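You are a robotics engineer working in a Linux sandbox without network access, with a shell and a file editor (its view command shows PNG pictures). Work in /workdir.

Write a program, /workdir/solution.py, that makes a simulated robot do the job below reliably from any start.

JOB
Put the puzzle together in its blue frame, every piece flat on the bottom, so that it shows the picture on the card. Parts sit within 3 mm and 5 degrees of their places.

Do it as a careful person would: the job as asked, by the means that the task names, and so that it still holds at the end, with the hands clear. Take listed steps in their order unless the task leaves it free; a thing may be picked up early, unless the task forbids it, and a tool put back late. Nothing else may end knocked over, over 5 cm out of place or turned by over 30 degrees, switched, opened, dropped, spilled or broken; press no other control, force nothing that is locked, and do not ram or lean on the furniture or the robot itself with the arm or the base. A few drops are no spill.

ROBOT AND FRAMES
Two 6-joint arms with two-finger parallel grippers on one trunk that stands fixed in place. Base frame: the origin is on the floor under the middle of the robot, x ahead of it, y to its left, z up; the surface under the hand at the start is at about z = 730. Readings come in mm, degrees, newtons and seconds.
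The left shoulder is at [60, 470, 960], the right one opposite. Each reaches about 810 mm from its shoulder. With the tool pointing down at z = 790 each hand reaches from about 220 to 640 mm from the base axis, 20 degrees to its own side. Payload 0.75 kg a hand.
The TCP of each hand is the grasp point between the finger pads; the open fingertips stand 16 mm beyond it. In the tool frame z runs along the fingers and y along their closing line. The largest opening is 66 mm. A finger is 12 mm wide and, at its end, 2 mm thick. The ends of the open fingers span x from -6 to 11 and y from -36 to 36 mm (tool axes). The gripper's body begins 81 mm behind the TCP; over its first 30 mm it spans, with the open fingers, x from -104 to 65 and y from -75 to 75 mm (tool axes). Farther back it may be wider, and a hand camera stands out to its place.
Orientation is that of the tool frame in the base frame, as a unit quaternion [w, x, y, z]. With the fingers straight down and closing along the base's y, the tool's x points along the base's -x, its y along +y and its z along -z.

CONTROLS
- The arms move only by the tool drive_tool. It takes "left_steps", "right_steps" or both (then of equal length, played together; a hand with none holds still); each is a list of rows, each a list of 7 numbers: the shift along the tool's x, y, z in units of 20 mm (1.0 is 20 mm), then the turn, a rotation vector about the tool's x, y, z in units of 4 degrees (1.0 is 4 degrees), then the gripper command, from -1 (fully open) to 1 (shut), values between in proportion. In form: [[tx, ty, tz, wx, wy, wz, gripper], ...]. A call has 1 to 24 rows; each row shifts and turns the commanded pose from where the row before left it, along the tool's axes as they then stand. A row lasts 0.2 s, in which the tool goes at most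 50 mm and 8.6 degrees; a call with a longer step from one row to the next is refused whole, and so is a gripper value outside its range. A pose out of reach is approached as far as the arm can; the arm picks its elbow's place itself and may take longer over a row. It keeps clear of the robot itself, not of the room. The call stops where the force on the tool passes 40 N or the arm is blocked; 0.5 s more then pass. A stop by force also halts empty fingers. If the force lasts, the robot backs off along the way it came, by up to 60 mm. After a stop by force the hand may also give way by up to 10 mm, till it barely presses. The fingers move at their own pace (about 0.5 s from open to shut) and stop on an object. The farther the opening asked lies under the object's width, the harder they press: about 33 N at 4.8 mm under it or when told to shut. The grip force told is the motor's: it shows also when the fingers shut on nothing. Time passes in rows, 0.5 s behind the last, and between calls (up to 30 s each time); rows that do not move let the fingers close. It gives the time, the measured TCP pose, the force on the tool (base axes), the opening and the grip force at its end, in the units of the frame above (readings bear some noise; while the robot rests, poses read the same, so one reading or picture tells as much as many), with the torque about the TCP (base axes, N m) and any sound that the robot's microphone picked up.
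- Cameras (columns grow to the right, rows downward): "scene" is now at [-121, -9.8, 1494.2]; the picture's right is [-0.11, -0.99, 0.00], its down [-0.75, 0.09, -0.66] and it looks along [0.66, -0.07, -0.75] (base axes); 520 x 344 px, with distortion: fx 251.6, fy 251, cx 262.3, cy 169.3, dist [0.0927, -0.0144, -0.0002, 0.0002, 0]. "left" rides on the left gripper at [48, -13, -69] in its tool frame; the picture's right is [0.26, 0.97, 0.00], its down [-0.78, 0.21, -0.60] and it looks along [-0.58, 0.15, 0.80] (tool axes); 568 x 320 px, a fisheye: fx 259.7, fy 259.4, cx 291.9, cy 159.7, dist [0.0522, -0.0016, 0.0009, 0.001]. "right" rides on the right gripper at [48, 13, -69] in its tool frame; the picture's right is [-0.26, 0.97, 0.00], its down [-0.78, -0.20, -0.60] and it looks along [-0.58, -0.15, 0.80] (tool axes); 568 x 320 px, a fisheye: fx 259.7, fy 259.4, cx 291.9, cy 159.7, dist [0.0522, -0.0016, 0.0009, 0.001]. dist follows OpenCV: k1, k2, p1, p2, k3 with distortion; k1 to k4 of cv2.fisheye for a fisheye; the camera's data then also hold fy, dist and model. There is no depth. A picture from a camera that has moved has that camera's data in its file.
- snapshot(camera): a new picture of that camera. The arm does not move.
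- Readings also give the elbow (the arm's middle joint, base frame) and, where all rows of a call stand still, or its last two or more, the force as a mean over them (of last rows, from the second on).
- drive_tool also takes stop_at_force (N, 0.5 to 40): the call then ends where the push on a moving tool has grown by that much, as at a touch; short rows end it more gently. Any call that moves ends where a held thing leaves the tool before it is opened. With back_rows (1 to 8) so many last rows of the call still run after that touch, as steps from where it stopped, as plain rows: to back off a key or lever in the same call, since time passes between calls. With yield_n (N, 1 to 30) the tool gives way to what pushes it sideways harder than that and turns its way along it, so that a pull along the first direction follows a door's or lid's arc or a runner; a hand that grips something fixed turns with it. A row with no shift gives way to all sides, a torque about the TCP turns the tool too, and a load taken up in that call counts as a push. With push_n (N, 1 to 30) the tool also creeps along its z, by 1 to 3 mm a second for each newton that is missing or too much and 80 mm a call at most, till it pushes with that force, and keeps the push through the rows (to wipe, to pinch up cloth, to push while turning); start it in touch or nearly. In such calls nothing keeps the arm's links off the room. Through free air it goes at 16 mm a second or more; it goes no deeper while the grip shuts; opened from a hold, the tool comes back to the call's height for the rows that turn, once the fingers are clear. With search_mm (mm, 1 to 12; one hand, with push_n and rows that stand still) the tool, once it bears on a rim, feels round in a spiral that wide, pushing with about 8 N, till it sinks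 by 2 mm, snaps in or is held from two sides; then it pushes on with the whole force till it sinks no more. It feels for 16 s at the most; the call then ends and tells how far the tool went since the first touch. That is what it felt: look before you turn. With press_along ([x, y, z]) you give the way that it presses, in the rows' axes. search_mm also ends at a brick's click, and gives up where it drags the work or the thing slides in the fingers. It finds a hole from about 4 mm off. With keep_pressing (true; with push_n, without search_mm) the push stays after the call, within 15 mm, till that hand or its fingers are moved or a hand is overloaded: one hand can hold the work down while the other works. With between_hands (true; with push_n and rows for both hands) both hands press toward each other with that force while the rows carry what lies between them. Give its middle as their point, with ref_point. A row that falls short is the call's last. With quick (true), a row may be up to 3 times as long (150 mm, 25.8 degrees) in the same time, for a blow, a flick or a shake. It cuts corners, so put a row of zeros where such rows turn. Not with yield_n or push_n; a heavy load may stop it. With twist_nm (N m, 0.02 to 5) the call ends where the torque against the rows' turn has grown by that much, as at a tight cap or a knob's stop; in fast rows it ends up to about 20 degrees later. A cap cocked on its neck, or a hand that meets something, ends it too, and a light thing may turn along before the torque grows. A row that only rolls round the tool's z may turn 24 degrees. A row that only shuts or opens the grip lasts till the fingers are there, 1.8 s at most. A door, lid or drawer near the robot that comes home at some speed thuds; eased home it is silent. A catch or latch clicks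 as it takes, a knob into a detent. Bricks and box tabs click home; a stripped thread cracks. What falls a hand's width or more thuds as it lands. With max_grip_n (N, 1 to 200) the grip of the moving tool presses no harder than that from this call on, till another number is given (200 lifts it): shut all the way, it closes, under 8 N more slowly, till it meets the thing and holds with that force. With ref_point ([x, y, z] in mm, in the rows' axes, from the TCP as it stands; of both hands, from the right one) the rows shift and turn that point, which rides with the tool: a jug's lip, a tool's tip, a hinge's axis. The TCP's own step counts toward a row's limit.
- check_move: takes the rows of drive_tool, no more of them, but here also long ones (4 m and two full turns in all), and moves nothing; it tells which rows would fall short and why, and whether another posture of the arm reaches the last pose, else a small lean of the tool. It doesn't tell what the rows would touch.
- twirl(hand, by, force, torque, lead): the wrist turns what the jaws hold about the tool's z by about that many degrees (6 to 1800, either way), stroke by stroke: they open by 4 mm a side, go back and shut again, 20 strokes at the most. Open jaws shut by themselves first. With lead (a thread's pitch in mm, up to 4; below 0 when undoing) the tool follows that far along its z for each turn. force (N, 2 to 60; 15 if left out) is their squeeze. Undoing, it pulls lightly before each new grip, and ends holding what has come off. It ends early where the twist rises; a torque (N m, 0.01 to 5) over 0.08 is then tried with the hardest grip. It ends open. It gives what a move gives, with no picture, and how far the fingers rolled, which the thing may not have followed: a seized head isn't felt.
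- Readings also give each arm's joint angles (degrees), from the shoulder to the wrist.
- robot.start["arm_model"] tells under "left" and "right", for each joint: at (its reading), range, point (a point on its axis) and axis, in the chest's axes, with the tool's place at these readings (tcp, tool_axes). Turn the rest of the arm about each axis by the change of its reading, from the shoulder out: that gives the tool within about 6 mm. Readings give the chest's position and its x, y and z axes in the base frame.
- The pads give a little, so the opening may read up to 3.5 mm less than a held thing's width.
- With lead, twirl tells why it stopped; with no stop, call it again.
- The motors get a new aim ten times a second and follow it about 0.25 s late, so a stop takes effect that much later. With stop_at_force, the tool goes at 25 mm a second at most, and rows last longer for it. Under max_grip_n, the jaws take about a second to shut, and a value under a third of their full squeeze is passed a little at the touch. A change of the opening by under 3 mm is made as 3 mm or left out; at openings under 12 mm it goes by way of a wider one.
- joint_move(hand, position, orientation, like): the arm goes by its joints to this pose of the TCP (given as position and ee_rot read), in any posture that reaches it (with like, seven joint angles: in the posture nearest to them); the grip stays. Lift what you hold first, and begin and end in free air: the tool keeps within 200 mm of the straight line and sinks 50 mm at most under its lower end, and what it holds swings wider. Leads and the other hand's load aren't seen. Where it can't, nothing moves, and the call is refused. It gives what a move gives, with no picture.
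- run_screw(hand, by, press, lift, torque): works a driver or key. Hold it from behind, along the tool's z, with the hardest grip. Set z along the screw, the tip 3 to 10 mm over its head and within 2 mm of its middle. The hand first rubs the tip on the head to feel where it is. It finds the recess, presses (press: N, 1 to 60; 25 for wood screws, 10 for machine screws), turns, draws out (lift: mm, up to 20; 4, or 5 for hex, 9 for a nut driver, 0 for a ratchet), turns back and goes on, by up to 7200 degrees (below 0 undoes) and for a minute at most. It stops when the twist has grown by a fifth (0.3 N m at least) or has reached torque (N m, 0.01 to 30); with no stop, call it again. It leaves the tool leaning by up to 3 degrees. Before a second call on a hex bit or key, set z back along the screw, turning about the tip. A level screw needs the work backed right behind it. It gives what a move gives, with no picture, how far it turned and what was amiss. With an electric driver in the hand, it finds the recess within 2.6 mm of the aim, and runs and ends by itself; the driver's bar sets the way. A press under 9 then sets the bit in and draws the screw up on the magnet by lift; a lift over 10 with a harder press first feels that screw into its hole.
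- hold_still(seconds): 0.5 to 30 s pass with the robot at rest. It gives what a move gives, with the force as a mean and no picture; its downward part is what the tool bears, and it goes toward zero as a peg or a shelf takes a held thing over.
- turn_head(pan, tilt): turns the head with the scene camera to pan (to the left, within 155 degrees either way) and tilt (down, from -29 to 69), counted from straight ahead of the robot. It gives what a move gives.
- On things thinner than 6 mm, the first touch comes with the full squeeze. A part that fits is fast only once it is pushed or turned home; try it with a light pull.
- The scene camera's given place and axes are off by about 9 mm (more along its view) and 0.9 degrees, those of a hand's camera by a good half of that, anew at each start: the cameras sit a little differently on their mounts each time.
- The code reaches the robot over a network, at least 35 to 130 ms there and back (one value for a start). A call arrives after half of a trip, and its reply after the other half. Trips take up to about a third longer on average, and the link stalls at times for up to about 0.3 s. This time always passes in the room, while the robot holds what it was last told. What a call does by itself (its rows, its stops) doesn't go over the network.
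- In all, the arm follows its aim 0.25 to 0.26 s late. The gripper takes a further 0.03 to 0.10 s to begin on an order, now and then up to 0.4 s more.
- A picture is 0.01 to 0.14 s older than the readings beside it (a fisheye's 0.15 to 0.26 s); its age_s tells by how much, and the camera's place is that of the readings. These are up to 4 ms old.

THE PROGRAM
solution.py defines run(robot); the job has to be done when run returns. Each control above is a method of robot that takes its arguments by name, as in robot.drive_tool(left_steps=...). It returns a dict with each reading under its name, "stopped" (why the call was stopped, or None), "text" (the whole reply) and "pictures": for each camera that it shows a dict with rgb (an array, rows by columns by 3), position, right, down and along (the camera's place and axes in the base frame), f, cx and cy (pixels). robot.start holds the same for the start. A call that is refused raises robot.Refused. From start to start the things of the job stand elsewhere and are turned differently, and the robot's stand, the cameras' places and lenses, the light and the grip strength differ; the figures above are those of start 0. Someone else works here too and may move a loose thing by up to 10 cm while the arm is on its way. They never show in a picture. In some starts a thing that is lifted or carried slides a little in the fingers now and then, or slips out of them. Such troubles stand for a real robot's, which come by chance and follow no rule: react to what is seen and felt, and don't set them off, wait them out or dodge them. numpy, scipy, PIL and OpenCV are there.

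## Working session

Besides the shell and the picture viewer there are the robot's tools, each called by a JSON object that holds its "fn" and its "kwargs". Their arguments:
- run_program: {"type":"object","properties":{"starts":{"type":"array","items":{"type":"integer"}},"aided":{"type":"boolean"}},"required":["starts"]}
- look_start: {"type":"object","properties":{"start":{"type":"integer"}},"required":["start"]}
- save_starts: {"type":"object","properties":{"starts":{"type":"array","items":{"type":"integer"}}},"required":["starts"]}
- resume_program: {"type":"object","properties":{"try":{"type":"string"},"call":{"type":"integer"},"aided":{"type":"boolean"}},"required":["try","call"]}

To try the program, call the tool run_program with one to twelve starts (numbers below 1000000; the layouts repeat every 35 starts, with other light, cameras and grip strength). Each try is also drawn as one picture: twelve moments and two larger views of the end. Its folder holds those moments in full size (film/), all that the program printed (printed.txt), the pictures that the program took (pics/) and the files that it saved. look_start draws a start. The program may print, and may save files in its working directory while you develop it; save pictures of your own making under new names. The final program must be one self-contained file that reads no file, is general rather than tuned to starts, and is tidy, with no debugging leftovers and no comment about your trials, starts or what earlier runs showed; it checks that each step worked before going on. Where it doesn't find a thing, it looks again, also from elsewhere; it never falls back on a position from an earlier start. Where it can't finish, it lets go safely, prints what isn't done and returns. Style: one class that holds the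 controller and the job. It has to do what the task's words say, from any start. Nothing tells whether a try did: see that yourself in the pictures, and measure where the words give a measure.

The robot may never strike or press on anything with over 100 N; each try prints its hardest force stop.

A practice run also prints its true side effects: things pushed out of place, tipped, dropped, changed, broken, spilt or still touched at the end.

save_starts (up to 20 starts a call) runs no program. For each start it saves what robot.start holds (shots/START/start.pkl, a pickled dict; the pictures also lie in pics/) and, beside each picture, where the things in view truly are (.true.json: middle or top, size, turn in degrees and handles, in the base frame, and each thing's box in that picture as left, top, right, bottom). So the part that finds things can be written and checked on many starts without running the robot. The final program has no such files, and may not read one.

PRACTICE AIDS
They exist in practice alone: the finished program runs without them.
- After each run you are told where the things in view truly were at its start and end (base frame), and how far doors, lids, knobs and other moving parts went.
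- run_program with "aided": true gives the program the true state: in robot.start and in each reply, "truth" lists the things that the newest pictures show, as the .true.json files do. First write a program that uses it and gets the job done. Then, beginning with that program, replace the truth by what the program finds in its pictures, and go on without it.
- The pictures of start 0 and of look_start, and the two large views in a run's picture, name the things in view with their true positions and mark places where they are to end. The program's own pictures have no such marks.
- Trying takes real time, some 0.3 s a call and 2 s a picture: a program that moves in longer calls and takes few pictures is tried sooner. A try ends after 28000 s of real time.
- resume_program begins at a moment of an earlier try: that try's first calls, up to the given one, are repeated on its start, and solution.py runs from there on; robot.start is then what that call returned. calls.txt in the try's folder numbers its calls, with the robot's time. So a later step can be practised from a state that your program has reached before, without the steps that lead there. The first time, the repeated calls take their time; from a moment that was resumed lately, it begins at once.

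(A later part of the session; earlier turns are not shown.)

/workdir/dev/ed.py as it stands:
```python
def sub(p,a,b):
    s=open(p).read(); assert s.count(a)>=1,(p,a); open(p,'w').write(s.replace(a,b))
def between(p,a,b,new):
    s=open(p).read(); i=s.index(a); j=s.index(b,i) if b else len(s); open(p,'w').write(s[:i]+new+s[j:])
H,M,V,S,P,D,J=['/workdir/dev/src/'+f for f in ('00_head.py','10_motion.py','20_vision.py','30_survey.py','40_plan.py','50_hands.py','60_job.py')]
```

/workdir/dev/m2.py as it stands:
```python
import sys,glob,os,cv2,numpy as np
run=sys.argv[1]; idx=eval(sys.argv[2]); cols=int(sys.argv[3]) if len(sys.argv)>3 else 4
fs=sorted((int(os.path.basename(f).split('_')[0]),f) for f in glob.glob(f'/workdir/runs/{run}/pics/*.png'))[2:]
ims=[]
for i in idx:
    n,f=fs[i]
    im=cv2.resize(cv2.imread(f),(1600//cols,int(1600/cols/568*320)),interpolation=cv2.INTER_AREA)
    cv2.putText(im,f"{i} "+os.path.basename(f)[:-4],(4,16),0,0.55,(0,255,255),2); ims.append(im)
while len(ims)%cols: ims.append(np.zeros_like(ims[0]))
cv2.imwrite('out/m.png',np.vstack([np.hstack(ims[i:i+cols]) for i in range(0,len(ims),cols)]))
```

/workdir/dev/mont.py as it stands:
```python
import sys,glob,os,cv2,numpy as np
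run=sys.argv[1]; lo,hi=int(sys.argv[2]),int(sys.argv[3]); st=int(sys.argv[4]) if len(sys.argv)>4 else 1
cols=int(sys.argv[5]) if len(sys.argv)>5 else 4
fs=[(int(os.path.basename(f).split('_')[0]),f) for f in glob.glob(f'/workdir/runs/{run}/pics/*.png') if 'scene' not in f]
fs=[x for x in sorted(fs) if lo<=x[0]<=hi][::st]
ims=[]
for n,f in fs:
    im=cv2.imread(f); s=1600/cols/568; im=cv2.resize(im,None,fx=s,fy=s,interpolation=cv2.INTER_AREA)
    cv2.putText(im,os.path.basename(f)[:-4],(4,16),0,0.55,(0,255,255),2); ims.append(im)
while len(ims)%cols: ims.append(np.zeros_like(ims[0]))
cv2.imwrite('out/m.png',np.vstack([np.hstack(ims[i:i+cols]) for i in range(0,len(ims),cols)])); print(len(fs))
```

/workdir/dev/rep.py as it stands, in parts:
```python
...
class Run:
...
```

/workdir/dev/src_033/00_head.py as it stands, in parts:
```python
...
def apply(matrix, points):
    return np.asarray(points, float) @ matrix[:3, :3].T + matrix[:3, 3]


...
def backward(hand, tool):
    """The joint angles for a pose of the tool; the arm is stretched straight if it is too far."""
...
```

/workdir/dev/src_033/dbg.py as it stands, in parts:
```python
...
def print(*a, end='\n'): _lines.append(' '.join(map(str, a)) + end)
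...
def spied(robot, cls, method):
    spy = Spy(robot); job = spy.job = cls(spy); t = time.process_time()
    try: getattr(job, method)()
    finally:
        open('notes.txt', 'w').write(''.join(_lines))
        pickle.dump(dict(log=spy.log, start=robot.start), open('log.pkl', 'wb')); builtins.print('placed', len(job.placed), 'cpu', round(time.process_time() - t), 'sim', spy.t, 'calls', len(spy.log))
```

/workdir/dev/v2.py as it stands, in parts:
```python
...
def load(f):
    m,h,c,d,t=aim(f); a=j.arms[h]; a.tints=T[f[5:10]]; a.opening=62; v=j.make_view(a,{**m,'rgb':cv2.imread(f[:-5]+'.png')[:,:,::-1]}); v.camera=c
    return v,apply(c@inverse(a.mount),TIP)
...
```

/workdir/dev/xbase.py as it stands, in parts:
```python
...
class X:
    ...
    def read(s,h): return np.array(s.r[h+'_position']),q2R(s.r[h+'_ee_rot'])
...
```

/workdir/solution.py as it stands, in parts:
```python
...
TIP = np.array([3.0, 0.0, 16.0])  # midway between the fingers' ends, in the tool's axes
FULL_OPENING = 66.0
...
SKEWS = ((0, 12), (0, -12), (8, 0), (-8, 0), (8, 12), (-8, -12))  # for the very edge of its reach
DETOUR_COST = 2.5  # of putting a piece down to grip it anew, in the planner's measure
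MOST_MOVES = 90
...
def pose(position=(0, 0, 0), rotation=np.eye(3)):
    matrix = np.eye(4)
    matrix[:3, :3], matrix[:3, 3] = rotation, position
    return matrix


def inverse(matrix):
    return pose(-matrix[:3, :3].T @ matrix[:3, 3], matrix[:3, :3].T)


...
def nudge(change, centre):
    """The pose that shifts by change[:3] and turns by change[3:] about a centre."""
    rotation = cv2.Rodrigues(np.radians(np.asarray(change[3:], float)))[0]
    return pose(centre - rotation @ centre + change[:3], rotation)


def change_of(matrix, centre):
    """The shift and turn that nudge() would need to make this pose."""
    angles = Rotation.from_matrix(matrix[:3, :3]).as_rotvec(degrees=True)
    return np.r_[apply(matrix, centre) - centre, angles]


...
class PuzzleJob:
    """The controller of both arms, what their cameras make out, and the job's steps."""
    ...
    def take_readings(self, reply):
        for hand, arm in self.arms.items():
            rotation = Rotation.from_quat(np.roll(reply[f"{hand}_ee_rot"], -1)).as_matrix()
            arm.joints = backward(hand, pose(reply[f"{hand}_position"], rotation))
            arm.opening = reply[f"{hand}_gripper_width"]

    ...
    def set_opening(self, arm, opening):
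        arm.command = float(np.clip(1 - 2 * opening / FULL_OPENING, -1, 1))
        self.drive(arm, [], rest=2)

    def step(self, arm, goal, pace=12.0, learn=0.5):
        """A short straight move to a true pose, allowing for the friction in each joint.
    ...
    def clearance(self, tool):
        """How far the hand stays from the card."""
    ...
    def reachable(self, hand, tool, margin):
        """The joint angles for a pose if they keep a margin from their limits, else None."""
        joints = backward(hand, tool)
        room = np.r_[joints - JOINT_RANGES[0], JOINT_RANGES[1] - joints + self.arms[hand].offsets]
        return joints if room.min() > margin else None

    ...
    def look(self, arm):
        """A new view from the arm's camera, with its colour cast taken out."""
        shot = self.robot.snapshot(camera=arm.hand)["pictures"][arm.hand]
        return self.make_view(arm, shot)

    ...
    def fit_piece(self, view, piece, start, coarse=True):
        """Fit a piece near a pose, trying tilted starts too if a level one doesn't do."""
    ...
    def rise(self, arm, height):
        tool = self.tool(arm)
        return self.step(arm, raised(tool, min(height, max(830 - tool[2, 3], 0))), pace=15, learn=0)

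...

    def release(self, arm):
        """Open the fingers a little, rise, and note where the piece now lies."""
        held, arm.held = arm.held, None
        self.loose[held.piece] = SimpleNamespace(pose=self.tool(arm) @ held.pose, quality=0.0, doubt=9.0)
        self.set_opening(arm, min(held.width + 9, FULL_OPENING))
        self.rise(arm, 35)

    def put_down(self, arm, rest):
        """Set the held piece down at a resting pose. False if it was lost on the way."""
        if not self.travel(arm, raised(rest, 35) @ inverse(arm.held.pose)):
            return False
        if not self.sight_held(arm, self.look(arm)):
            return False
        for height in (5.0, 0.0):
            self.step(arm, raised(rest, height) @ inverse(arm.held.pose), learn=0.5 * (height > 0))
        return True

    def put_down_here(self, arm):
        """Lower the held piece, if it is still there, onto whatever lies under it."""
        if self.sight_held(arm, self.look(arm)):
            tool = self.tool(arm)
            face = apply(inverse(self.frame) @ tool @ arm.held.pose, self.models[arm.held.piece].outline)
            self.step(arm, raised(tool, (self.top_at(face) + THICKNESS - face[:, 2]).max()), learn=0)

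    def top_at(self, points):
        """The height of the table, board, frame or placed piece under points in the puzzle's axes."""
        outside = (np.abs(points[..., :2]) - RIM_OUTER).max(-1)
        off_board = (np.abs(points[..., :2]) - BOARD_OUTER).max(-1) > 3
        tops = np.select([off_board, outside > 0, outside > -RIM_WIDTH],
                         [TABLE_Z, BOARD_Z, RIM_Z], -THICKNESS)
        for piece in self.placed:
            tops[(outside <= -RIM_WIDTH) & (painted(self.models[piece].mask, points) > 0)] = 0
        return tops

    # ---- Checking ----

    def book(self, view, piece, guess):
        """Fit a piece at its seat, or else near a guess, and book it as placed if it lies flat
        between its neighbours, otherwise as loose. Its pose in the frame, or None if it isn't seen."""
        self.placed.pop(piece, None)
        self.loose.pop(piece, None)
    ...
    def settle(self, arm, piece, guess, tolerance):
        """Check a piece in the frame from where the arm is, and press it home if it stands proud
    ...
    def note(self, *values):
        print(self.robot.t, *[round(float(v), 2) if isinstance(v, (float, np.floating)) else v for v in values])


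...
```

```bash
cd /workdir/dev; cat > /tmp/e.py <<'EOF'
from ed import *
between(D,'    def release(self, arm):','    def put_down(self','''    def release(self, arm):
        """Open the fingers a little, rise, and note where the piece now lies.

        If it comes along, on a fingertip that is wedged in a seam, lay it back and rock that free.
        """
        held, arm.held = arm.held, None
        rest = self.tool(arm) @ held.pose
        self.loose[held.piece] = SimpleNamespace(pose=rest, quality=0.0, doubt=9.0)
        self.set_opening(arm, min(held.width + 9, FULL_OPENING))
        self.rise(arm, 35)
        for swing in ROCKS:
            side, hold = self.sight_clinging(arm, held)
            if not side:
                return
            self.rock(arm, rest @ inverse(hold), TIP + (0, side * arm.opening / 2, 0), np.array(swing))
            self.rise(arm, 35)

    def sight_clinging(self, arm, held):
        """The side of the finger that a released piece clings to, or 0, and its pose in the hand."""
        view, tool = self.look(arm), self.tool(arm)
        for side in (-1, 1):
            start = tool @ pose((0, side * (arm.opening - held.width) / 2, 0)) @ held.pose
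            fit = self.fit_piece(view, held.piece, start, coarse=False)
            shift = change_of(inverse(start) @ fit.pose, self.models[held.piece].centre)[:3]
            self.note("cling", side, fit.support, shift)
            if fit.support > 0.6 and np.linalg.norm(shift) < 8:
                self.note("WEDGED")
                return side, inverse(tool) @ fit.pose
        return 0, None

    def rock(self, arm, tool, pivot, swing):
        """Go to a pose and swing to and fro about a point of the hand, as far as the arm can."""
        for share in (0, 1, -1, 0):
            goal = tool @ nudge((0, 0, 0, *share * swing), pivot)
            if self.reachable(arm.hand, goal, 1.0) is not None and self.clearance(goal) > 5:
                if not self.step(arm, goal, pace=6.0, learn=0):
                    return
                self.note("rock", share, swing); self.look(arm)

''')
sub(H,'DETOUR_COST =','ROCKS = ((0, 10, 0), (8, 0, 0), (0, 16, 0), (12, 0, 0))  # turns of the hand that free a wedged finger\nDETOUR_COST =')
EOF
python < /tmp/e.py
cat > mkw.py <<'EOF'
import sys,pickle,base64,glob
st=pickle.load(open('wedge.pkl','rb')); L=pickle.load(open('../runs/035_start104031/log.pkl','rb'))
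src=''.join(open(f).read() for f in sorted(glob.glob('src/[0-8]*.py')))+open('src/dbg.py').read()
shots={h:{k:v for k,v in s.items() if k!='rgb'} for h,s in L['start']['pictures'].items()}
src+=f"\nimport base64\nSTATE,SHOTS=pickle.loads(base64.b64decode({base64.b64encode(pickle.dumps((st,shots)))!r}))\n"+(sys.argv[1] if len(sys.argv)>1 else '')
src+='''
def run(robot):
    if not robot.start.get('pictures') or 'left' not in robot.start['pictures']: robot.start['pictures']=SHOTS
    def go(self):
        for k,v in STATE.items(): setattr(self,k,v)
        self.take_readings(robot.start); arm=self.arms['right']
        self.release(arm); self.note(self.settle(arm,9,self.loose[9].pose,4.0))
        builtins.print(''.join(l for l in _lines if 'snap' not in l))
    PuzzleJob.go=go; spied(robot,PuzzleJob,'go')
'''
open('../solution.py','w').write(src); compile(src,'s','exec')
EOF
python mkw.py
```

```text
(no output)
```

{"fn": "resume_program", "kwargs": {"try": "034_start104031", "call": 92}}

```text
start 104031: the program ran to its end; ended at 136 s after 14 calls; force stops 0; side effects: none; picture: runs/036_start104031/film.png
truly, at the start (base frame, mm): puzzle piece middle [279.0, 179.0, 747.0], turned -20.0 degrees; puzzle piece middle [278.0, 47.0, 747.0], turned 110.0 degrees; puzzle piece middle [387.0, -369.0, 747.0], turned 7.0 degrees; puzzle piece middle [516.0, 23.0, 747.0], turned -14.0 degrees; puzzle piece middle [471.0, -541.0, 747.0], turned 144.0 degrees; puzzle piece middle [349.0, -580.0, 742.0], turned -14.0 degrees; puzzle piece middle [414.0, 278.0, 738.0], turned -97.0 degrees; puzzle piece middle [309.0, -486.0, 747.0], turned -180.0 degrees; puzzle piece middle [495.0, 157.0, 747.0], turned -44.0 degrees; puzzle piece middle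 [380.0, 13.0, 747.0], turned 179.0 degrees; puzzle piece middle [460.0, -390.0, 747.0], turned 88.0 degrees; puzzle piece middle [282.0, -371.0, 747.0], turned 79.0 degrees; puzzle frame middle [380.0, -175.0, 745.0], turned -90.0 degrees; cream project board middle [380.0, -175.0, 737.0], turned -90.0 degrees
truly, at the end (base frame, mm): puzzle piece middle [279.0, 179.0, 747.0], turned -20.0 degrees; puzzle piece middle [278.0, 47.0, 747.0], turned 110.0 degrees; puzzle piece middle [430.0, -102.0, 756.0], turned -89.0 degrees; puzzle piece middle [516.0, 23.0, 747.0], turned -14.0 degrees; puzzle piece middle [471.0, -541.0, 747.0], turned 144.0 degrees; puzzle piece middle [424.0, -146.0, 753.0], turned -89.0 degrees; puzzle piece middle [414.0, 278.0, 738.0], turned -97.0 degrees; puzzle piece middle [309.0, -486.0, 747.0], turned -180.0 degrees; puzzle piece middle [495.0, 157.0, 747.0], turned -44.0 degrees; puzzle piece middle [380.0, 13.0, 747.0], turned 179.0 degrees; puzzle piece middle [460.0, -390.0, 747.0], turned 88.0 degrees; puzzle piece middle [282.0, -371.0, 747.0], turned 79.0 degrees; puzzle frame middle [381.0, -174.0, 745.0], turned -89.0 degrees; cream project board middle [380.0, -175.0, 737.0], turned -90.0 degrees; harbour picture card middle [674.0, -289.0, 841.0], turned -84.0 degrees
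127.6 cling -1 0.28 [-0.5  -0.04  1.52]
127.6 cling 1 0.95 [-0.18  0.67 -0.91]
127.6 WEDGED
129.5 rock 0 [ 0 10  0]
131.0 rock 1 [ 0 10  0]
132.8 rock -1 [ 0 10  0]
134.3 rock 0 [ 0 10  0]
135.7 cling -1 0.11 [-2.77 -4.98  0.5 ]
135.7 cling 1 0.15 [-0.24 -5.16  0.5 ]
135.7 frame [-0.16  0.23 -0.27  0.18  0.31  0.67] 0.66 214
135.7 SEAT 9 [-1.76  0.46  0.37  0.37  2.07 -0.14] 0.94 1.49
135.7 True

placed 2 cpu 0 sim 135.7 calls 14
```

```bash
cd /workdir/dev; python mont.py 036_start104031 0 999 1 3; cat ../runs/036_start104031/notes.txt | head -3
```

```text
8
   snap 0 call 3
127.6 cling -1 0.28 [-0.5  -0.04  1.52]
127.6 cling 1 0.95 [-0.18  0.67 -0.91]
```

View /workdir/dev/out/m.png

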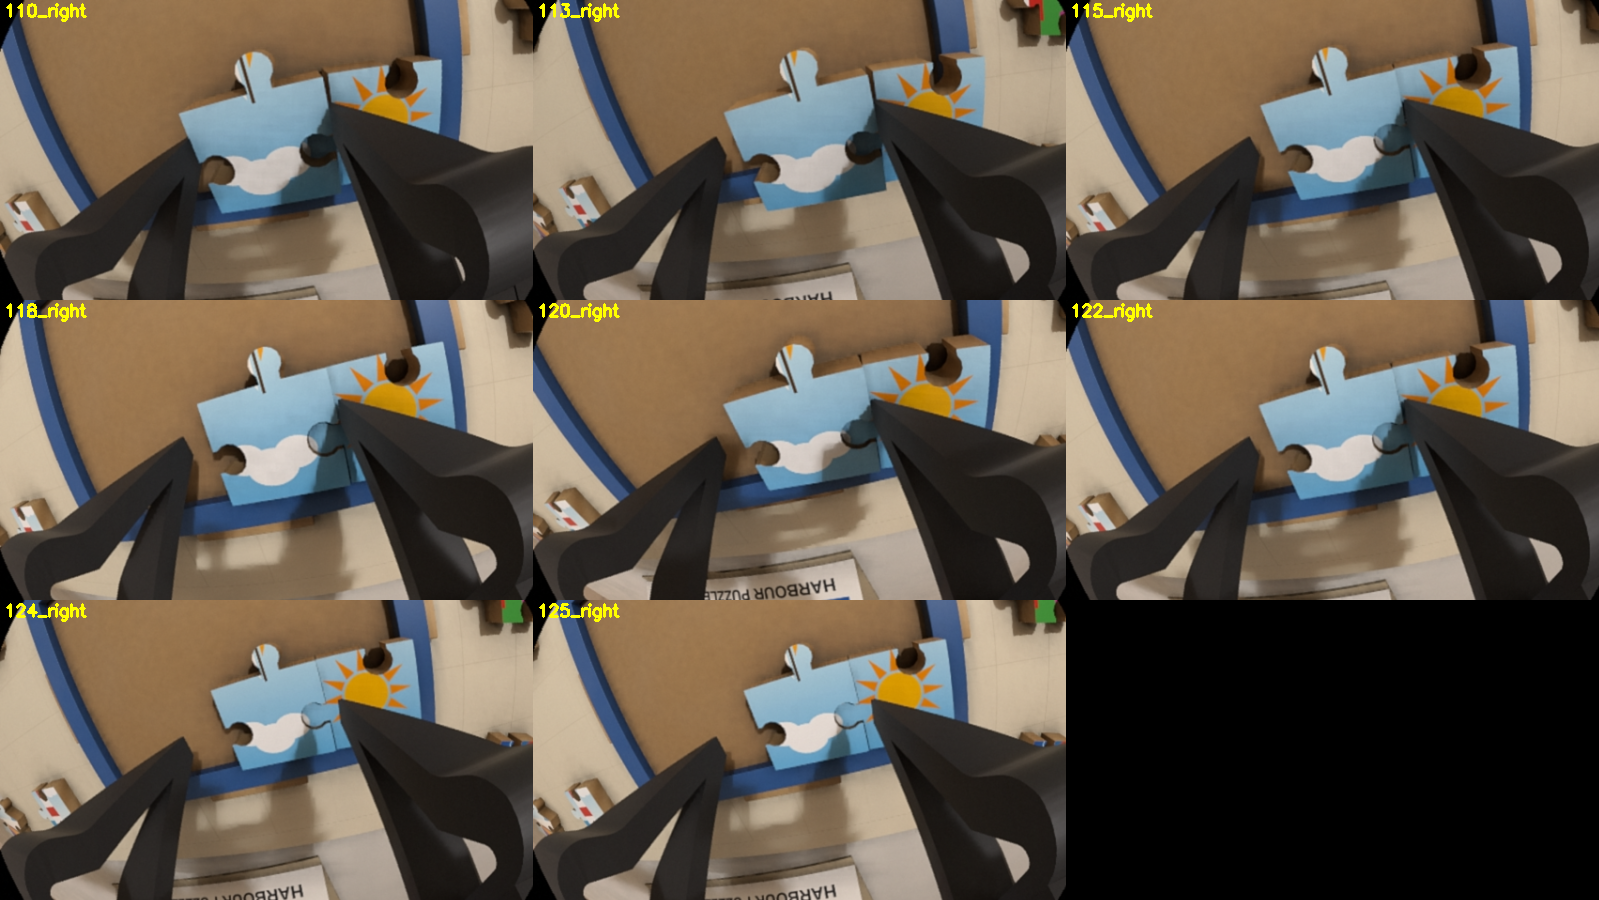

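```bash
cd /workdir/dev; cat > /tmp/e.py <<'EOF'
from ed import *
between(D,'    def release(self, arm):','    def sight_clinging(self','''    def release(self, arm):
        """Open the fingers a little, rise, and note where the piece now lies.

        If it comes along, on a fingertip that is wedged in a seam, lay it back, rock the finger
        free and return False, for its neighbours were lifted too.
        """
        held, arm.held = arm.held, None
        rest = self.tool(arm) @ held.pose
        self.loose[held.piece] = SimpleNamespace(pose=rest, quality=0.0, doubt=9.0)
        self.set_opening(arm, min(held.width + 9, FULL_OPENING))
        self.rise(arm, 35)
        for attempt, swing in enumerate(ROCKS):
            side, hold = self.sight_clinging(arm, held)
            if not side:
                return attempt == 0
            self.rock(arm, rest @ inverse(hold) @ pose((0, -3 * side, 0)),
                      TIP + (0, side * arm.opening / 2, 0), np.array(swing))
            self.rise(arm, 35)
        return False

''')
sub(J,'''            self.release(arm)
            clear &= self.settle''','''            clear &= self.release(arm)
            clear &= self.settle''')
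EOF
python < /tmp/e.py; sed -i "s/self.release(arm); self.note(self.settle(arm,9,self.loose\[9\].pose,4.0))/self.note(self.release(arm)); self.note(self.settle(arm,9,self.loose[9].pose,4.0)); self.note(self.inspect(list(self.placed),4.0))/" mkw.py; python mkw.py
```

```text
(no output)
```

{"fn": "resume_program", "kwargs": {"try": "034_start104031", "call": 92}}

```text
start 104031: the program ran to its end; ended at 137 s after 16 calls; force stops 0; side effects: none; picture: runs/037_start104031/film.png
truly, at the start (base frame, mm): puzzle piece middle [279.0, 179.0, 747.0], turned -20.0 degrees; puzzle piece middle [278.0, 47.0, 747.0], turned 110.0 degrees; puzzle piece middle [387.0, -369.0, 747.0], turned 7.0 degrees; puzzle piece middle [516.0, 23.0, 747.0], turned -14.0 degrees; puzzle piece middle [471.0, -541.0, 747.0], turned 144.0 degrees; puzzle piece middle [349.0, -580.0, 742.0], turned -14.0 degrees; puzzle piece middle [414.0, 278.0, 738.0], turned -97.0 degrees; puzzle piece middle [309.0, -486.0, 747.0], turned -180.0 degrees; puzzle piece middle [495.0, 157.0, 747.0], turned -44.0 degrees; puzzle piece middle [380.0, 13.0, 747.0], turned 179.0 degrees; puzzle piece middle [460.0, -390.0, 747.0], turned 88.0 degrees; puzzle piece middle [282.0, -371.0, 747.0], turned 79.0 degrees; puzzle frame middle [380.0, -175.0, 745.0], turned -90.0 degrees; cream project board middle [380.0, -175.0, 737.0], turned -90.0 degrees
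truly, at the end (base frame, mm): puzzle piece middle [279.0, 179.0, 747.0], turned -20.0 degrees; puzzle piece middle [278.0, 47.0, 747.0], turned 110.0 degrees; puzzle piece middle [430.0, -105.0, 752.0], turned -89.0 degrees; puzzle piece middle [516.0, 23.0, 747.0], turned -14.0 degrees; puzzle piece middle [471.0, -541.0, 747.0], turned 144.0 degrees; puzzle piece middle [423.0, -149.0, 752.0], turned -90.0 degrees; puzzle piece middle [414.0, 278.0, 738.0], turned -97.0 degrees; puzzle piece middle [309.0, -486.0, 747.0], turned -180.0 degrees; puzzle piece middle [495.0, 157.0, 747.0], turned -44.0 degrees; puzzle piece middle [380.0, 13.0, 747.0], turned 179.0 degrees; puzzle piece middle [460.0, -390.0, 747.0], turned 88.0 degrees; puzzle piece middle [282.0, -371.0, 747.0], turned 79.0 degrees; puzzle frame middle [381.0, -174.0, 745.0], turned -89.0 degrees; cream project board middle [380.0, -175.0, 737.0], turned -90.0 degrees; harbour picture card middle [674.0, -289.0, 841.0], turned -84.0 degrees
127.1 cling -1 0.26 [-0.34  0.05  1.3 ]
127.1 cling 1 0.95 [-0.17  0.68 -0.88]
127.1 WEDGED
129.0 rock 0 [ 0 10  0]
130.5 rock 1 [ 0 10  0]
132.3 rock -1 [ 0 10  0]
133.8 rock 0 [ 0 10  0]
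135.2 cling -1 0.09 [ 2.74 -2.41 -6.19]
135.2 cling 1 0.32 [-0.13 -3.5  -7.1 ]
135.2 False
135.2 frame [-0.97  0.6  -0.36  0.02 -0.02  0.6 ] 0.87 273
135.2 SEAT 9 [ 0.62 -0.88 -0.16  0.17 -0.26 -0.93] 0.97 0.04
135.2 True
136.8 frame [-1.16  1.51 -0.36  0.49  0.27  0.59] 0.98 536
136.8 CHECKED 8 [ 0.91 -0.73 -0.07 -0.12 -0.54  0.12] 0.96 [0.11 0.23 0.63 0.95 1.32 0.37] [ 0.92 -0.72  0.19]
136.8 CHECKED 9 [ 0.86 -0.95  0.15  0.1  -0.24 -0.92] 0.99 [0.11 0.19 0.54 0.72 0.81 0.25] [ 0.89 -0.89 -0.9 ]
136.8 DOUBTED []
136.8 True

placed 2 cpu 0 sim 136.8 calls 16
```

```bash
cd /workdir/dev; python mont.py 037_start104031 112 125 1 6; cp out/m.png out/a.png; python m2.py 034_start105012 "[52,53,56,57,58,63,73,77,88,92,93,103,108,117,123,132,138,140,143,145,146,151,157,161,163,168,177,189,203,213,219,276,289,292,301,316,323,324,337,339]" 6; python -c "
import cv2,numpy as np
a,b=cv2.imread('out/a.png'),cv2.imread('out/m.png'); a=cv2.resize(a,(b.shape[1],a.shape[0]))[:150]; cv2.imwrite('out/m.png',np.vstack([a,b]))"
```

```text
6
```

View /workdir/dev/out/m.png

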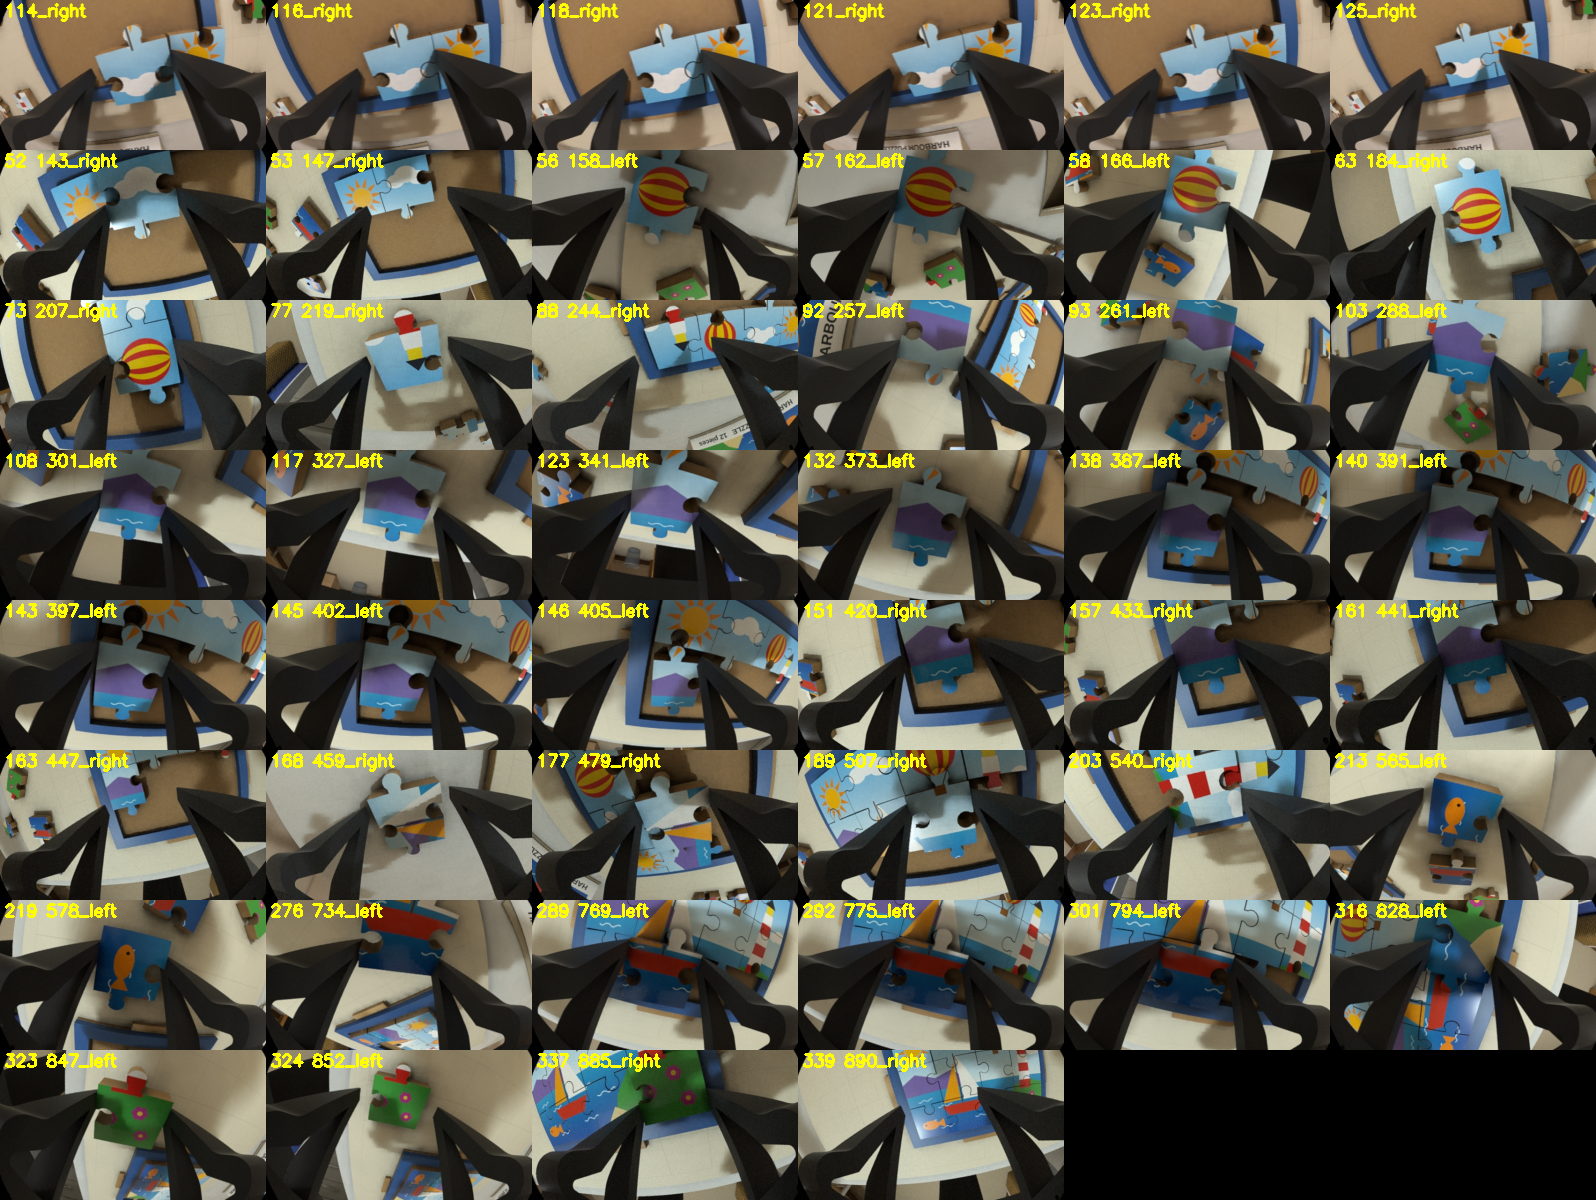

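```bash
cd /workdir/dev; python m2.py 034_start105012 "[133,134,135,136,137,138,139,140,141,142,143,144,145,146,147,148]" 4; grep -e "== " -e FAILED -e "GIVE" -e STOP -e RECOVER -e PRESS ../runs/035_start105012/notes.txt | cut -c1-110; python - <<'EOF'
exec(open('rep.py').read())
j=PuzzleJob(SimpleNamespace(start=pickle.load(open('../runs/035_start105012/log.pkl','rb'))['start']))
def cam(m): return pose(m['position'],Rotation.from_matrix(np.array([m['right'],m['down'],m['along']]).T).as_matrix())
import os
fs=sorted((int(os.path.basename(f).split('_')[0]),f) for f in glob.glob('../runs/034_start105012/pics/*.png'))[2:]
for i in range(133,147):
    m=json.load(open(fs[i][1][:-4]+'.json')); T=cam(m)@inverse(j.arms['left'].mount); print(i,apply(T,TIP),backward('left',T))
R=Run('035_start105012'); print(R.snaps[-1]['state']['arms']['left'].offsets, R.snaps[-1]['state']['frame'][:3,3])
EOF
```

```text
67.9 == piece 8 right [-1. -0.] 18.0 False [ 432.62 -270.97  755.65]
STOP  stopped in row 15 (right hand): the held thing left the tool; the commanded pose is now the measured one
86.8 INSERT FAILED
90.3 RECOVER 8 [482.51 -22.23 827.52]
91.7 == piece 8 right [-1. -0.] 25.0 False [477.71 -50.78 762.46]
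STOP  stopped in row 4 (right hand): the held thing left the tool; the commanded pose is now the measured one 
104.5 GIVE UP 8
106.9 == piece 8 right [-1. -0.] 31.0 False [477.8  -51.6  760.75]
109.1 == piece 8 right [-1. -0.] 31.0 False [476.56 -64.78 761.01]
133.9 == piece 9 right [0. 1.] 18.0 False [ 328.05 -386.31  756.11]
180.4 == piece 10 left [1. 0.] 18.0 True [623.5  269.24 752.08]
STOP  stopped in row 5 (left hand): the held thing left the tool; the commanded pose is now the measured one t
203.3 RECOVER 10 [586.88 258.23 812.48]
204.7 == piece 10 left [1. 0.] 36.0 True [616.42 243.18 752.56]
225.5 == piece 10 right [-1. -0.] 10.0 False [ 420.38 -123.57  761.45]
264.5 == piece 11 right [-0. -1.] 0.0 False [ 349.89 -306.69  755.09]
306.7 == piece 4 left [-0. -1.] 31.0 True [575.64   5.03 755.84]
332.3 == piece 4 left [0. 1.] 18.0 False [328.5  132.25 755.92]
364.9 == piece 5 right [1. 0.] 0.0 False [ 581.05 -503.02  751.24]
404.0 == piece 6 right [0. 1.] 10.0 False [ 438.22 -419.21  755.46]
440.0 == piece 7 right [-1. -0.] 0.0 False [ 559.82 -282.43  755.44]
479.2 == piece 0 left [-1. -0.] 0.0 False [327.97 215.97 753.32]
512.8 == piece 1 left [1. 0.] 18.0 False [464.69 108.13 753.58]
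638.0 == piece 2 left [1. 0.] 25.0 False [439.95 329.13 751.05]
675.6 == piece 3 left [0. 1.] 0.0 True [517.52 218.44 753.58]
704.4 == piece 3 right [0. 1.] 18.0 False [314.77 116.37 755.55]
133 [359.32 117.1  787.11] [-57.    29.28 102.81  23.75  40.44 101.7 ]
134 [435.3    4.25 800.98] [-56.17  50.92  57.82  15.34  61.27 116.74]
135 [432.21   4.87 765.3 ] [-57.02  54.32  58.64  17.96  58.26 113.13]
136 [432.56   4.25 764.  ] [-56.97  54.99  57.46  17.62  59.19 114.11]
137 [433.15   3.58 762.54] [-56.47  54.99  57.53  16.1   58.57 115.73]
138 [433.92   3.16 763.04] [-55.55  54.11  58.93  13.45  56.62 117.62]
139 [434.1    2.57 762.27] [-55.41  54.73  57.68  12.75  57.71 118.85]
140 [434.5    1.25 760.61] [-54.9   55.07  57.15  10.9   57.66 120.89]
141 [438.72  -2.66 756.94] [-53.83  55.    58.09   8.    54.44 123.24]
142 [439.02  -4.85 750.96] [-52.94  54.94  59.52   4.73  51.5  123.23]
143 [438.57  -4.54 748.87] [-53.07  59.29  50.34   4.56  61.36 124.58]
144 [438.35  -4.34 748.4 ] [-52.96  59.95  48.98   4.14  62.75 125.19]
145 [438.08  -4.19 748.18] [-52.97  60.02  48.89   4.13  62.91 125.45]
146 [450.12  16.72 766.57] [-50.72  57.16  50.77   3.72  65.17 127.8 ]
[ 0.54  0.03 -0.07 -0.89  0.44  2.67] [432.69 -75.71 760.04]
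```

View /workdir/dev/out/m.png

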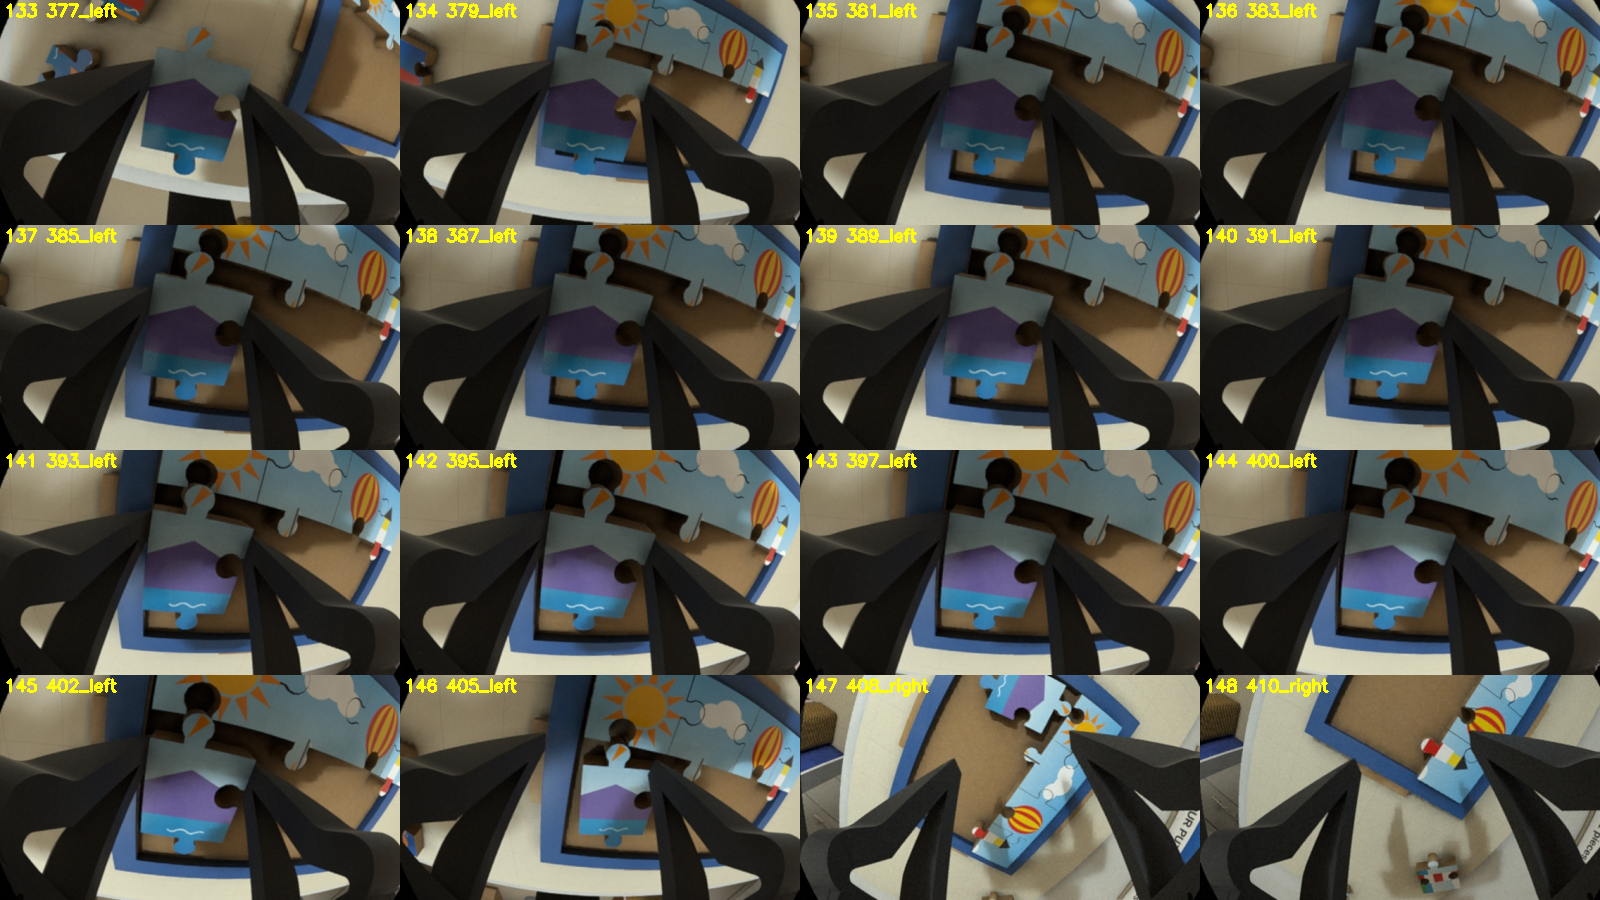

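```bash
cd /workdir/dev; sed -n 64,150p src/30_survey.py; sed -n 86,150p src/20_vision.py; grep -n "def landmarks" -A22 src/20_vision.py; grep -n "def find_frame" -A32 src/20_vision.py
```

```text
    def calibrate(self):
        """View the frame from several postures of each arm. The views, or None if it isn't found."""
        right, sightings, views = self.arms["right"], [], []
        for arm in self.arms.values():
            self.set_opening(arm, FULL_OPENING)
        for x, y in ((400, -180), (330, -80), (450, -300), (330, -400), (400, 0)):
            near = pose((x, y, FACE_HEIGHT), turn("z", -90))
            spots = self.viewpoints(right, near[:3, 3], 380, (15, 30, 45))
            if spots and self.travel(right, min(spots.values(), key=lambda tool: self.effort(right, tool))):
                view, fit = self.sight_frame(right, sightings, near, 150)
                if fit:
                    views.append(view)
                    break
        else:
            return None
        for arm in (right, self.arms["left"]):
            spots = self.viewpoints(arm, self.frame[:3, 3], 350, (0, 15, 30, 45, 60))
            if len(spots) < 6:
                spots = self.viewpoints(arm, self.frame[:3, 3], 430, (15, 30, 40, 50, 60))
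            for tool in self.spread_out(arm, list(spots.values()), 4):
                if self.travel(arm, tool):
                    views.append(self.sight_frame(arm, sightings, self.frame, 70)[0])
            self.seek_card(views)
        return [self.refresh(view) for view in views]

    def seek_card(self, views):
        """Find the card in these views, or else in new ones of the room behind the frame."""
        for view in views:
            if self.card is None:
                self.card = self.find_card(self.refresh(view))
        for aside, variant in itertools.product((0, 150, -150), (0, 1)):
            if self.card is None:
                view = self.view_spot(apply(self.frame, (aside, 300, 60)), 400, variant, (45, 60, 75))
                self.card = self.find_card(view) if view else None

    def relocate(self, arm):
        """Find the frame again after it has been moved. False if it isn't found."""
        spots = self.viewpoints(arm, self.frame[:3, 3], 330, (0, 15, 30, 45))
        for tool in sorted(spots.values(), key=lambda tool: self.effort(arm, tool))[:9:3]:
            if not self.travel(arm, tool):
                continue
            view = self.look(arm)
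            if arm.held and not self.sight_held(arm, view):
                return False
            fit = self.find_frame(view, self.frame, 120)
            if fit:
                x, y, _, _, _, yaw = change_of(inverse(self.frame) @ fit.pose, np.zeros(3))
                self.note("RELOCATED", x, y, yaw)
                self.frame = self.frame @ pose((x, y, 0), turn("z", yaw))
                return True
        return False

    def effort(self, arm, tool):
        """Roughly how long the way to a pose is, in degrees of the joints."""
        return np.abs(backward(arm.hand, tool) - arm.joints) @ (2, 1, 1, 0.5, 0.5, 1)

    def spread_out(self, arm, tools, count):
        """Up to `count` of these poses that differ most, in an order that saves turning."""
        postures = np.array([backward(arm.hand, tool) for tool in tools]).reshape(-1, 6)
        weighted, chosen = postures * (2, 1, 1, 1, 1, 0.6), []
        for _ in range(min(count, len(tools))):
            others = weighted[chosen] if chosen else weighted.mean(0, keepdims=True)
            chosen.append(np.linalg.norm(weighted[:, None] - others, axis=2).min(1).argmax())
        chosen.sort(key=lambda index: postures[index, 5], reverse=bool(arm.joints[5] > 0))
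        return [tools[index] for index in chosen]

    def refresh(self, view):
        """Place an earlier view's camera by what is now known of its arm."""
        view.camera = forward(view.arm.hand, view.joints + view.arm.offsets) @ view.arm.mount
        return view

    def centre_of(self, piece):
        return apply(self.loose[piece].pose, self.models[piece].centre)

    def note_pieces(self, view, middle, half):
        """Enter the loose pieces that a view shows in an area. The fits, by piece."""
        wanted = [piece for piece in PIECES if piece not in self.placed
                  and not any(arm.held and arm.held.piece == piece for arm in self.arms.values())]
        found = []
        for score, piece, start in self.match_pieces(view, middle, half, wanted, False) if wanted else ():
            fit = self.fit_piece(view, piece, start, coarse=score > 0.75)
            if fit.support > 0.35:
                found.append((score + 0.3 * fit.support, piece, fit))
        fits = {}
        for quality, piece, fit in sorted(found, key=lambda each: -each[0]):
            centre = apply(fit.pose, self.models[piece].centre)
        samples that fit, and how uncertain the pose remains.
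        """
        def points_at(values):
            slides = values[6:].reshape(-1, 3)[parts] if play else np.zeros((1, 3))
            return apply(start @ nudge(values[:6], centre),
                         edges["point"] + slides * (1, 1, 0) + slides[:, 2:] * levers)

        labels, parts = np.unique(edges["part"], return_inverse=True)
        centre = edges["point"].mean(0)
        middles = np.array([edges["point"][edges["part"] == label].mean(0) for label in labels])
        levers = np.radians(np.cross((0, 0, 1), edges["point"] - middles[parts]))
        stiffness = np.diag(1 / np.r_[freedom, np.outer(1 + (labels == RIM), play or ()).ravel()] ** 2)
        change = np.zeros(len(stiffness))
        for reach in reaches:
            placed = moved(edges, start @ nudge(change[:6], centre))
            placed["point"] = points = points_at(change)
            pixels, across, offsets, free = self.find_edges(view, placed, reach, judge or self.colour_edges)
            gradients = np.stack([((project(view, points + 0.01 * axis) - pixels) * across).sum(1)
                                  for axis in np.eye(3)], 1)
            slopes = np.stack([((points_at(change + 0.01 * axis) - points) * gradients).sum(1)
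                               for axis in np.eye(len(change))], 1) * 1e4
            slopes, offsets = slopes[~np.isnan(offsets)], offsets[~np.isnan(offsets)]
            noise, update = max(0.35, reach / 5), np.zeros(len(change))
            for loosen in (3, 2, 1.5, 1, 1, 1):
                misses = offsets - slopes @ update
                weights = 0.15 / (noise ** 2 + (misses / loosen) ** 2)
                information = slopes.T @ (slopes * weights[:, None]) + stiffness
                update = np.linalg.solve(information, slopes.T @ (offsets * weights) - stiffness @ change)
            change = change + update
        count = int((abs(offsets - slopes @ update) < 0.7).sum())
        slides = {label: nudge((x, y, 0, 0, 0, yaw), middle)
                  for label, middle, (x, y, yaw) in zip(labels, middles, change[6:].reshape(-1, 3))}
        return SimpleNamespace(pose=start @ nudge(change[:6], centre), slides=slides, count=count,
                               support=count / max(free.sum(), min(0.3 * len(edges), 100)),
                               doubt=np.sqrt(np.diag(np.linalg.inv(information))[:6]))

    @staticmethod
    def best_pose(view, features, points, expected, poses):
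        """Among many poses of a model, the one where the view best agrees with its colours."""
        expected = expected - expected.mean(0)
        features = cv2.GaussianBlur(features, (0, 0), 2.5).reshape(*view.free.shape, -1)
        features = features * view.free[..., None]
        scores = []
        for first in range(0, len(poses), 2000):
            batch = poses[first:first + 2000]
            places = np.einsum("nij,kj->nki", batch[:, :3, :3], points) + batch[:, None, :3, 3]
            seen = sample(features, project(view, places)).reshape(len(batch), len(points), -1)
            scores.append((seen * expected).sum((1, 2)))
        return poses[np.concatenate(scores).argmax()]

    def find_frame(self, view, near, spread):
        """Search around a pose for the blue rim. The fit, or None."""
        rim, beside = (along_polygon(box(-100 - out, -75 - out, 100 + out, 75 + out), 16)[0]
                       for out in (9.5, 30))
        within = along_polygon(box(-88, -63, 88, 63), 16)[0]
        for piece in self.placed:
            within = within[painted(self.models[piece].mask, within) == 0]
        points = np.r_[rim, beside, within]
        expected = (np.arange(len(points)) < len(rim))[:, None] * 1.0
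        shifts = np.arange(-spread, spread + 1, 10)
        poses = np.array([near @ pose((x, y, z), turn("z", yaw))
                          for yaw in range(-15, 16, 6) for z in (-20, 0, 20)
                          for x, y in grid(shifts, shifts)])
        start = self.best_pose(view, colour_features(view.hue)[..., 0],
                               np.c_[points, np.full(len(points), RIM_Z)], expected, poses)
154:    def landmarks(self, view, frame):
155-        """The edges of the frame and of the pieces in it, in the puzzle's axes.
156-
157-        Where the view shows the rim's outer wall, the frame's outline is the foot of that wall.
158-        """
159-        rim = self.rim_edges.copy()
160-        sight = apply(inverse(frame), view.camera[:3, 3]) - rim["point"]
161-        rim["point"][(sight * rim["normal"]).sum(1) > 0, 2] = BOARD_Z
162-        return np.concatenate([rim] + [moved(self.seated_edges(piece), place)
163-                                       for piece, place in self.placed.items()])
164-
165-    def seated_edges(self, piece):
166-        """A piece's edges as they show between the other pieces in the frame."""
167-        edges = self.models[piece].edges.copy()
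168-        for other in set(self.placed) - {piece}:
169-            beyond = painted(self.models[other].mask, edges["point"] + 1.5 * edges["normal"])
170-            edges["seam"] |= np.isnan(edges["outer"][:, 0]) & (beyond > 0)
171-        edges["point"][edges["seam"]] += HALF_GAP * edges["normal"][edges["seam"]]
172-        return edges
173-
174-    def find_card(self, view):
175-        """The pose of the card's picture, if the view shows the harbour on it, else None."""
176-        points = grid(np.linspace(-92, 92, 13), np.linspace(-68, 68, 10), [0])
136:    def find_frame(self, view, near, spread):
137-        """Search around a pose for the blue rim. The fit, or None."""
138-        rim, beside = (along_polygon(box(-100 - out, -75 - out, 100 + out, 75 + out), 16)[0]
139-                       for out in (9.5, 30))
140-        within = along_polygon(box(-88, -63, 88, 63), 16)[0]
141-        for piece in self.placed:
142-            within = within[painted(self.models[piece].mask, within) == 0]
143-        points = np.r_[rim, beside, within]
144-        expected = (np.arange(len(points)) < len(rim))[:, None] * 1.0
145-        shifts = np.arange(-spread, spread + 1, 10)
146-        poses = np.array([near @ pose((x, y, z), turn("z", yaw))
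147-                          for yaw in range(-15, 16, 6) for z in (-20, 0, 20)
148-                          for x, y in grid(shifts, shifts)])
149-        start = self.best_pose(view, colour_features(view.hue)[..., 0],
150-                               np.c_[points, np.full(len(points), RIM_Z)], expected, poses)
151-        fit = self.fit(view, self.landmarks(view, start), start, (30, 30, 30, 6, 6, 6), (16, 12, 8, 5, 3, 2))
152-        return fit if fit.support > 0.35 and fit.doubt.max() < 1.0 else None
153-
154-    def landmarks(self, view, frame):
155-        """The edges of the frame and of the pieces in it, in the puzzle's axes.
156-
157-        Where the view shows the rim's outer wall, the frame's outline is the foot of that wall.
158-        """
159-        rim = self.rim_edges.copy()
160-        sight = apply(inverse(frame), view.camera[:3, 3]) - rim["point"]
161-        rim["point"][(sight * rim["normal"]).sum(1) > 0, 2] = BOARD_Z
162-        return np.concatenate([rim] + [moved(self.seated_edges(piece), place)
163-                                       for piece, place in self.placed.items()])
164-
165-    def seated_edges(self, piece):
166-        """A piece's edges as they show between the other pieces in the frame."""
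167-        edges = self.models[piece].edges.copy()
168-        for other in set(self.placed) - {piece}:
```

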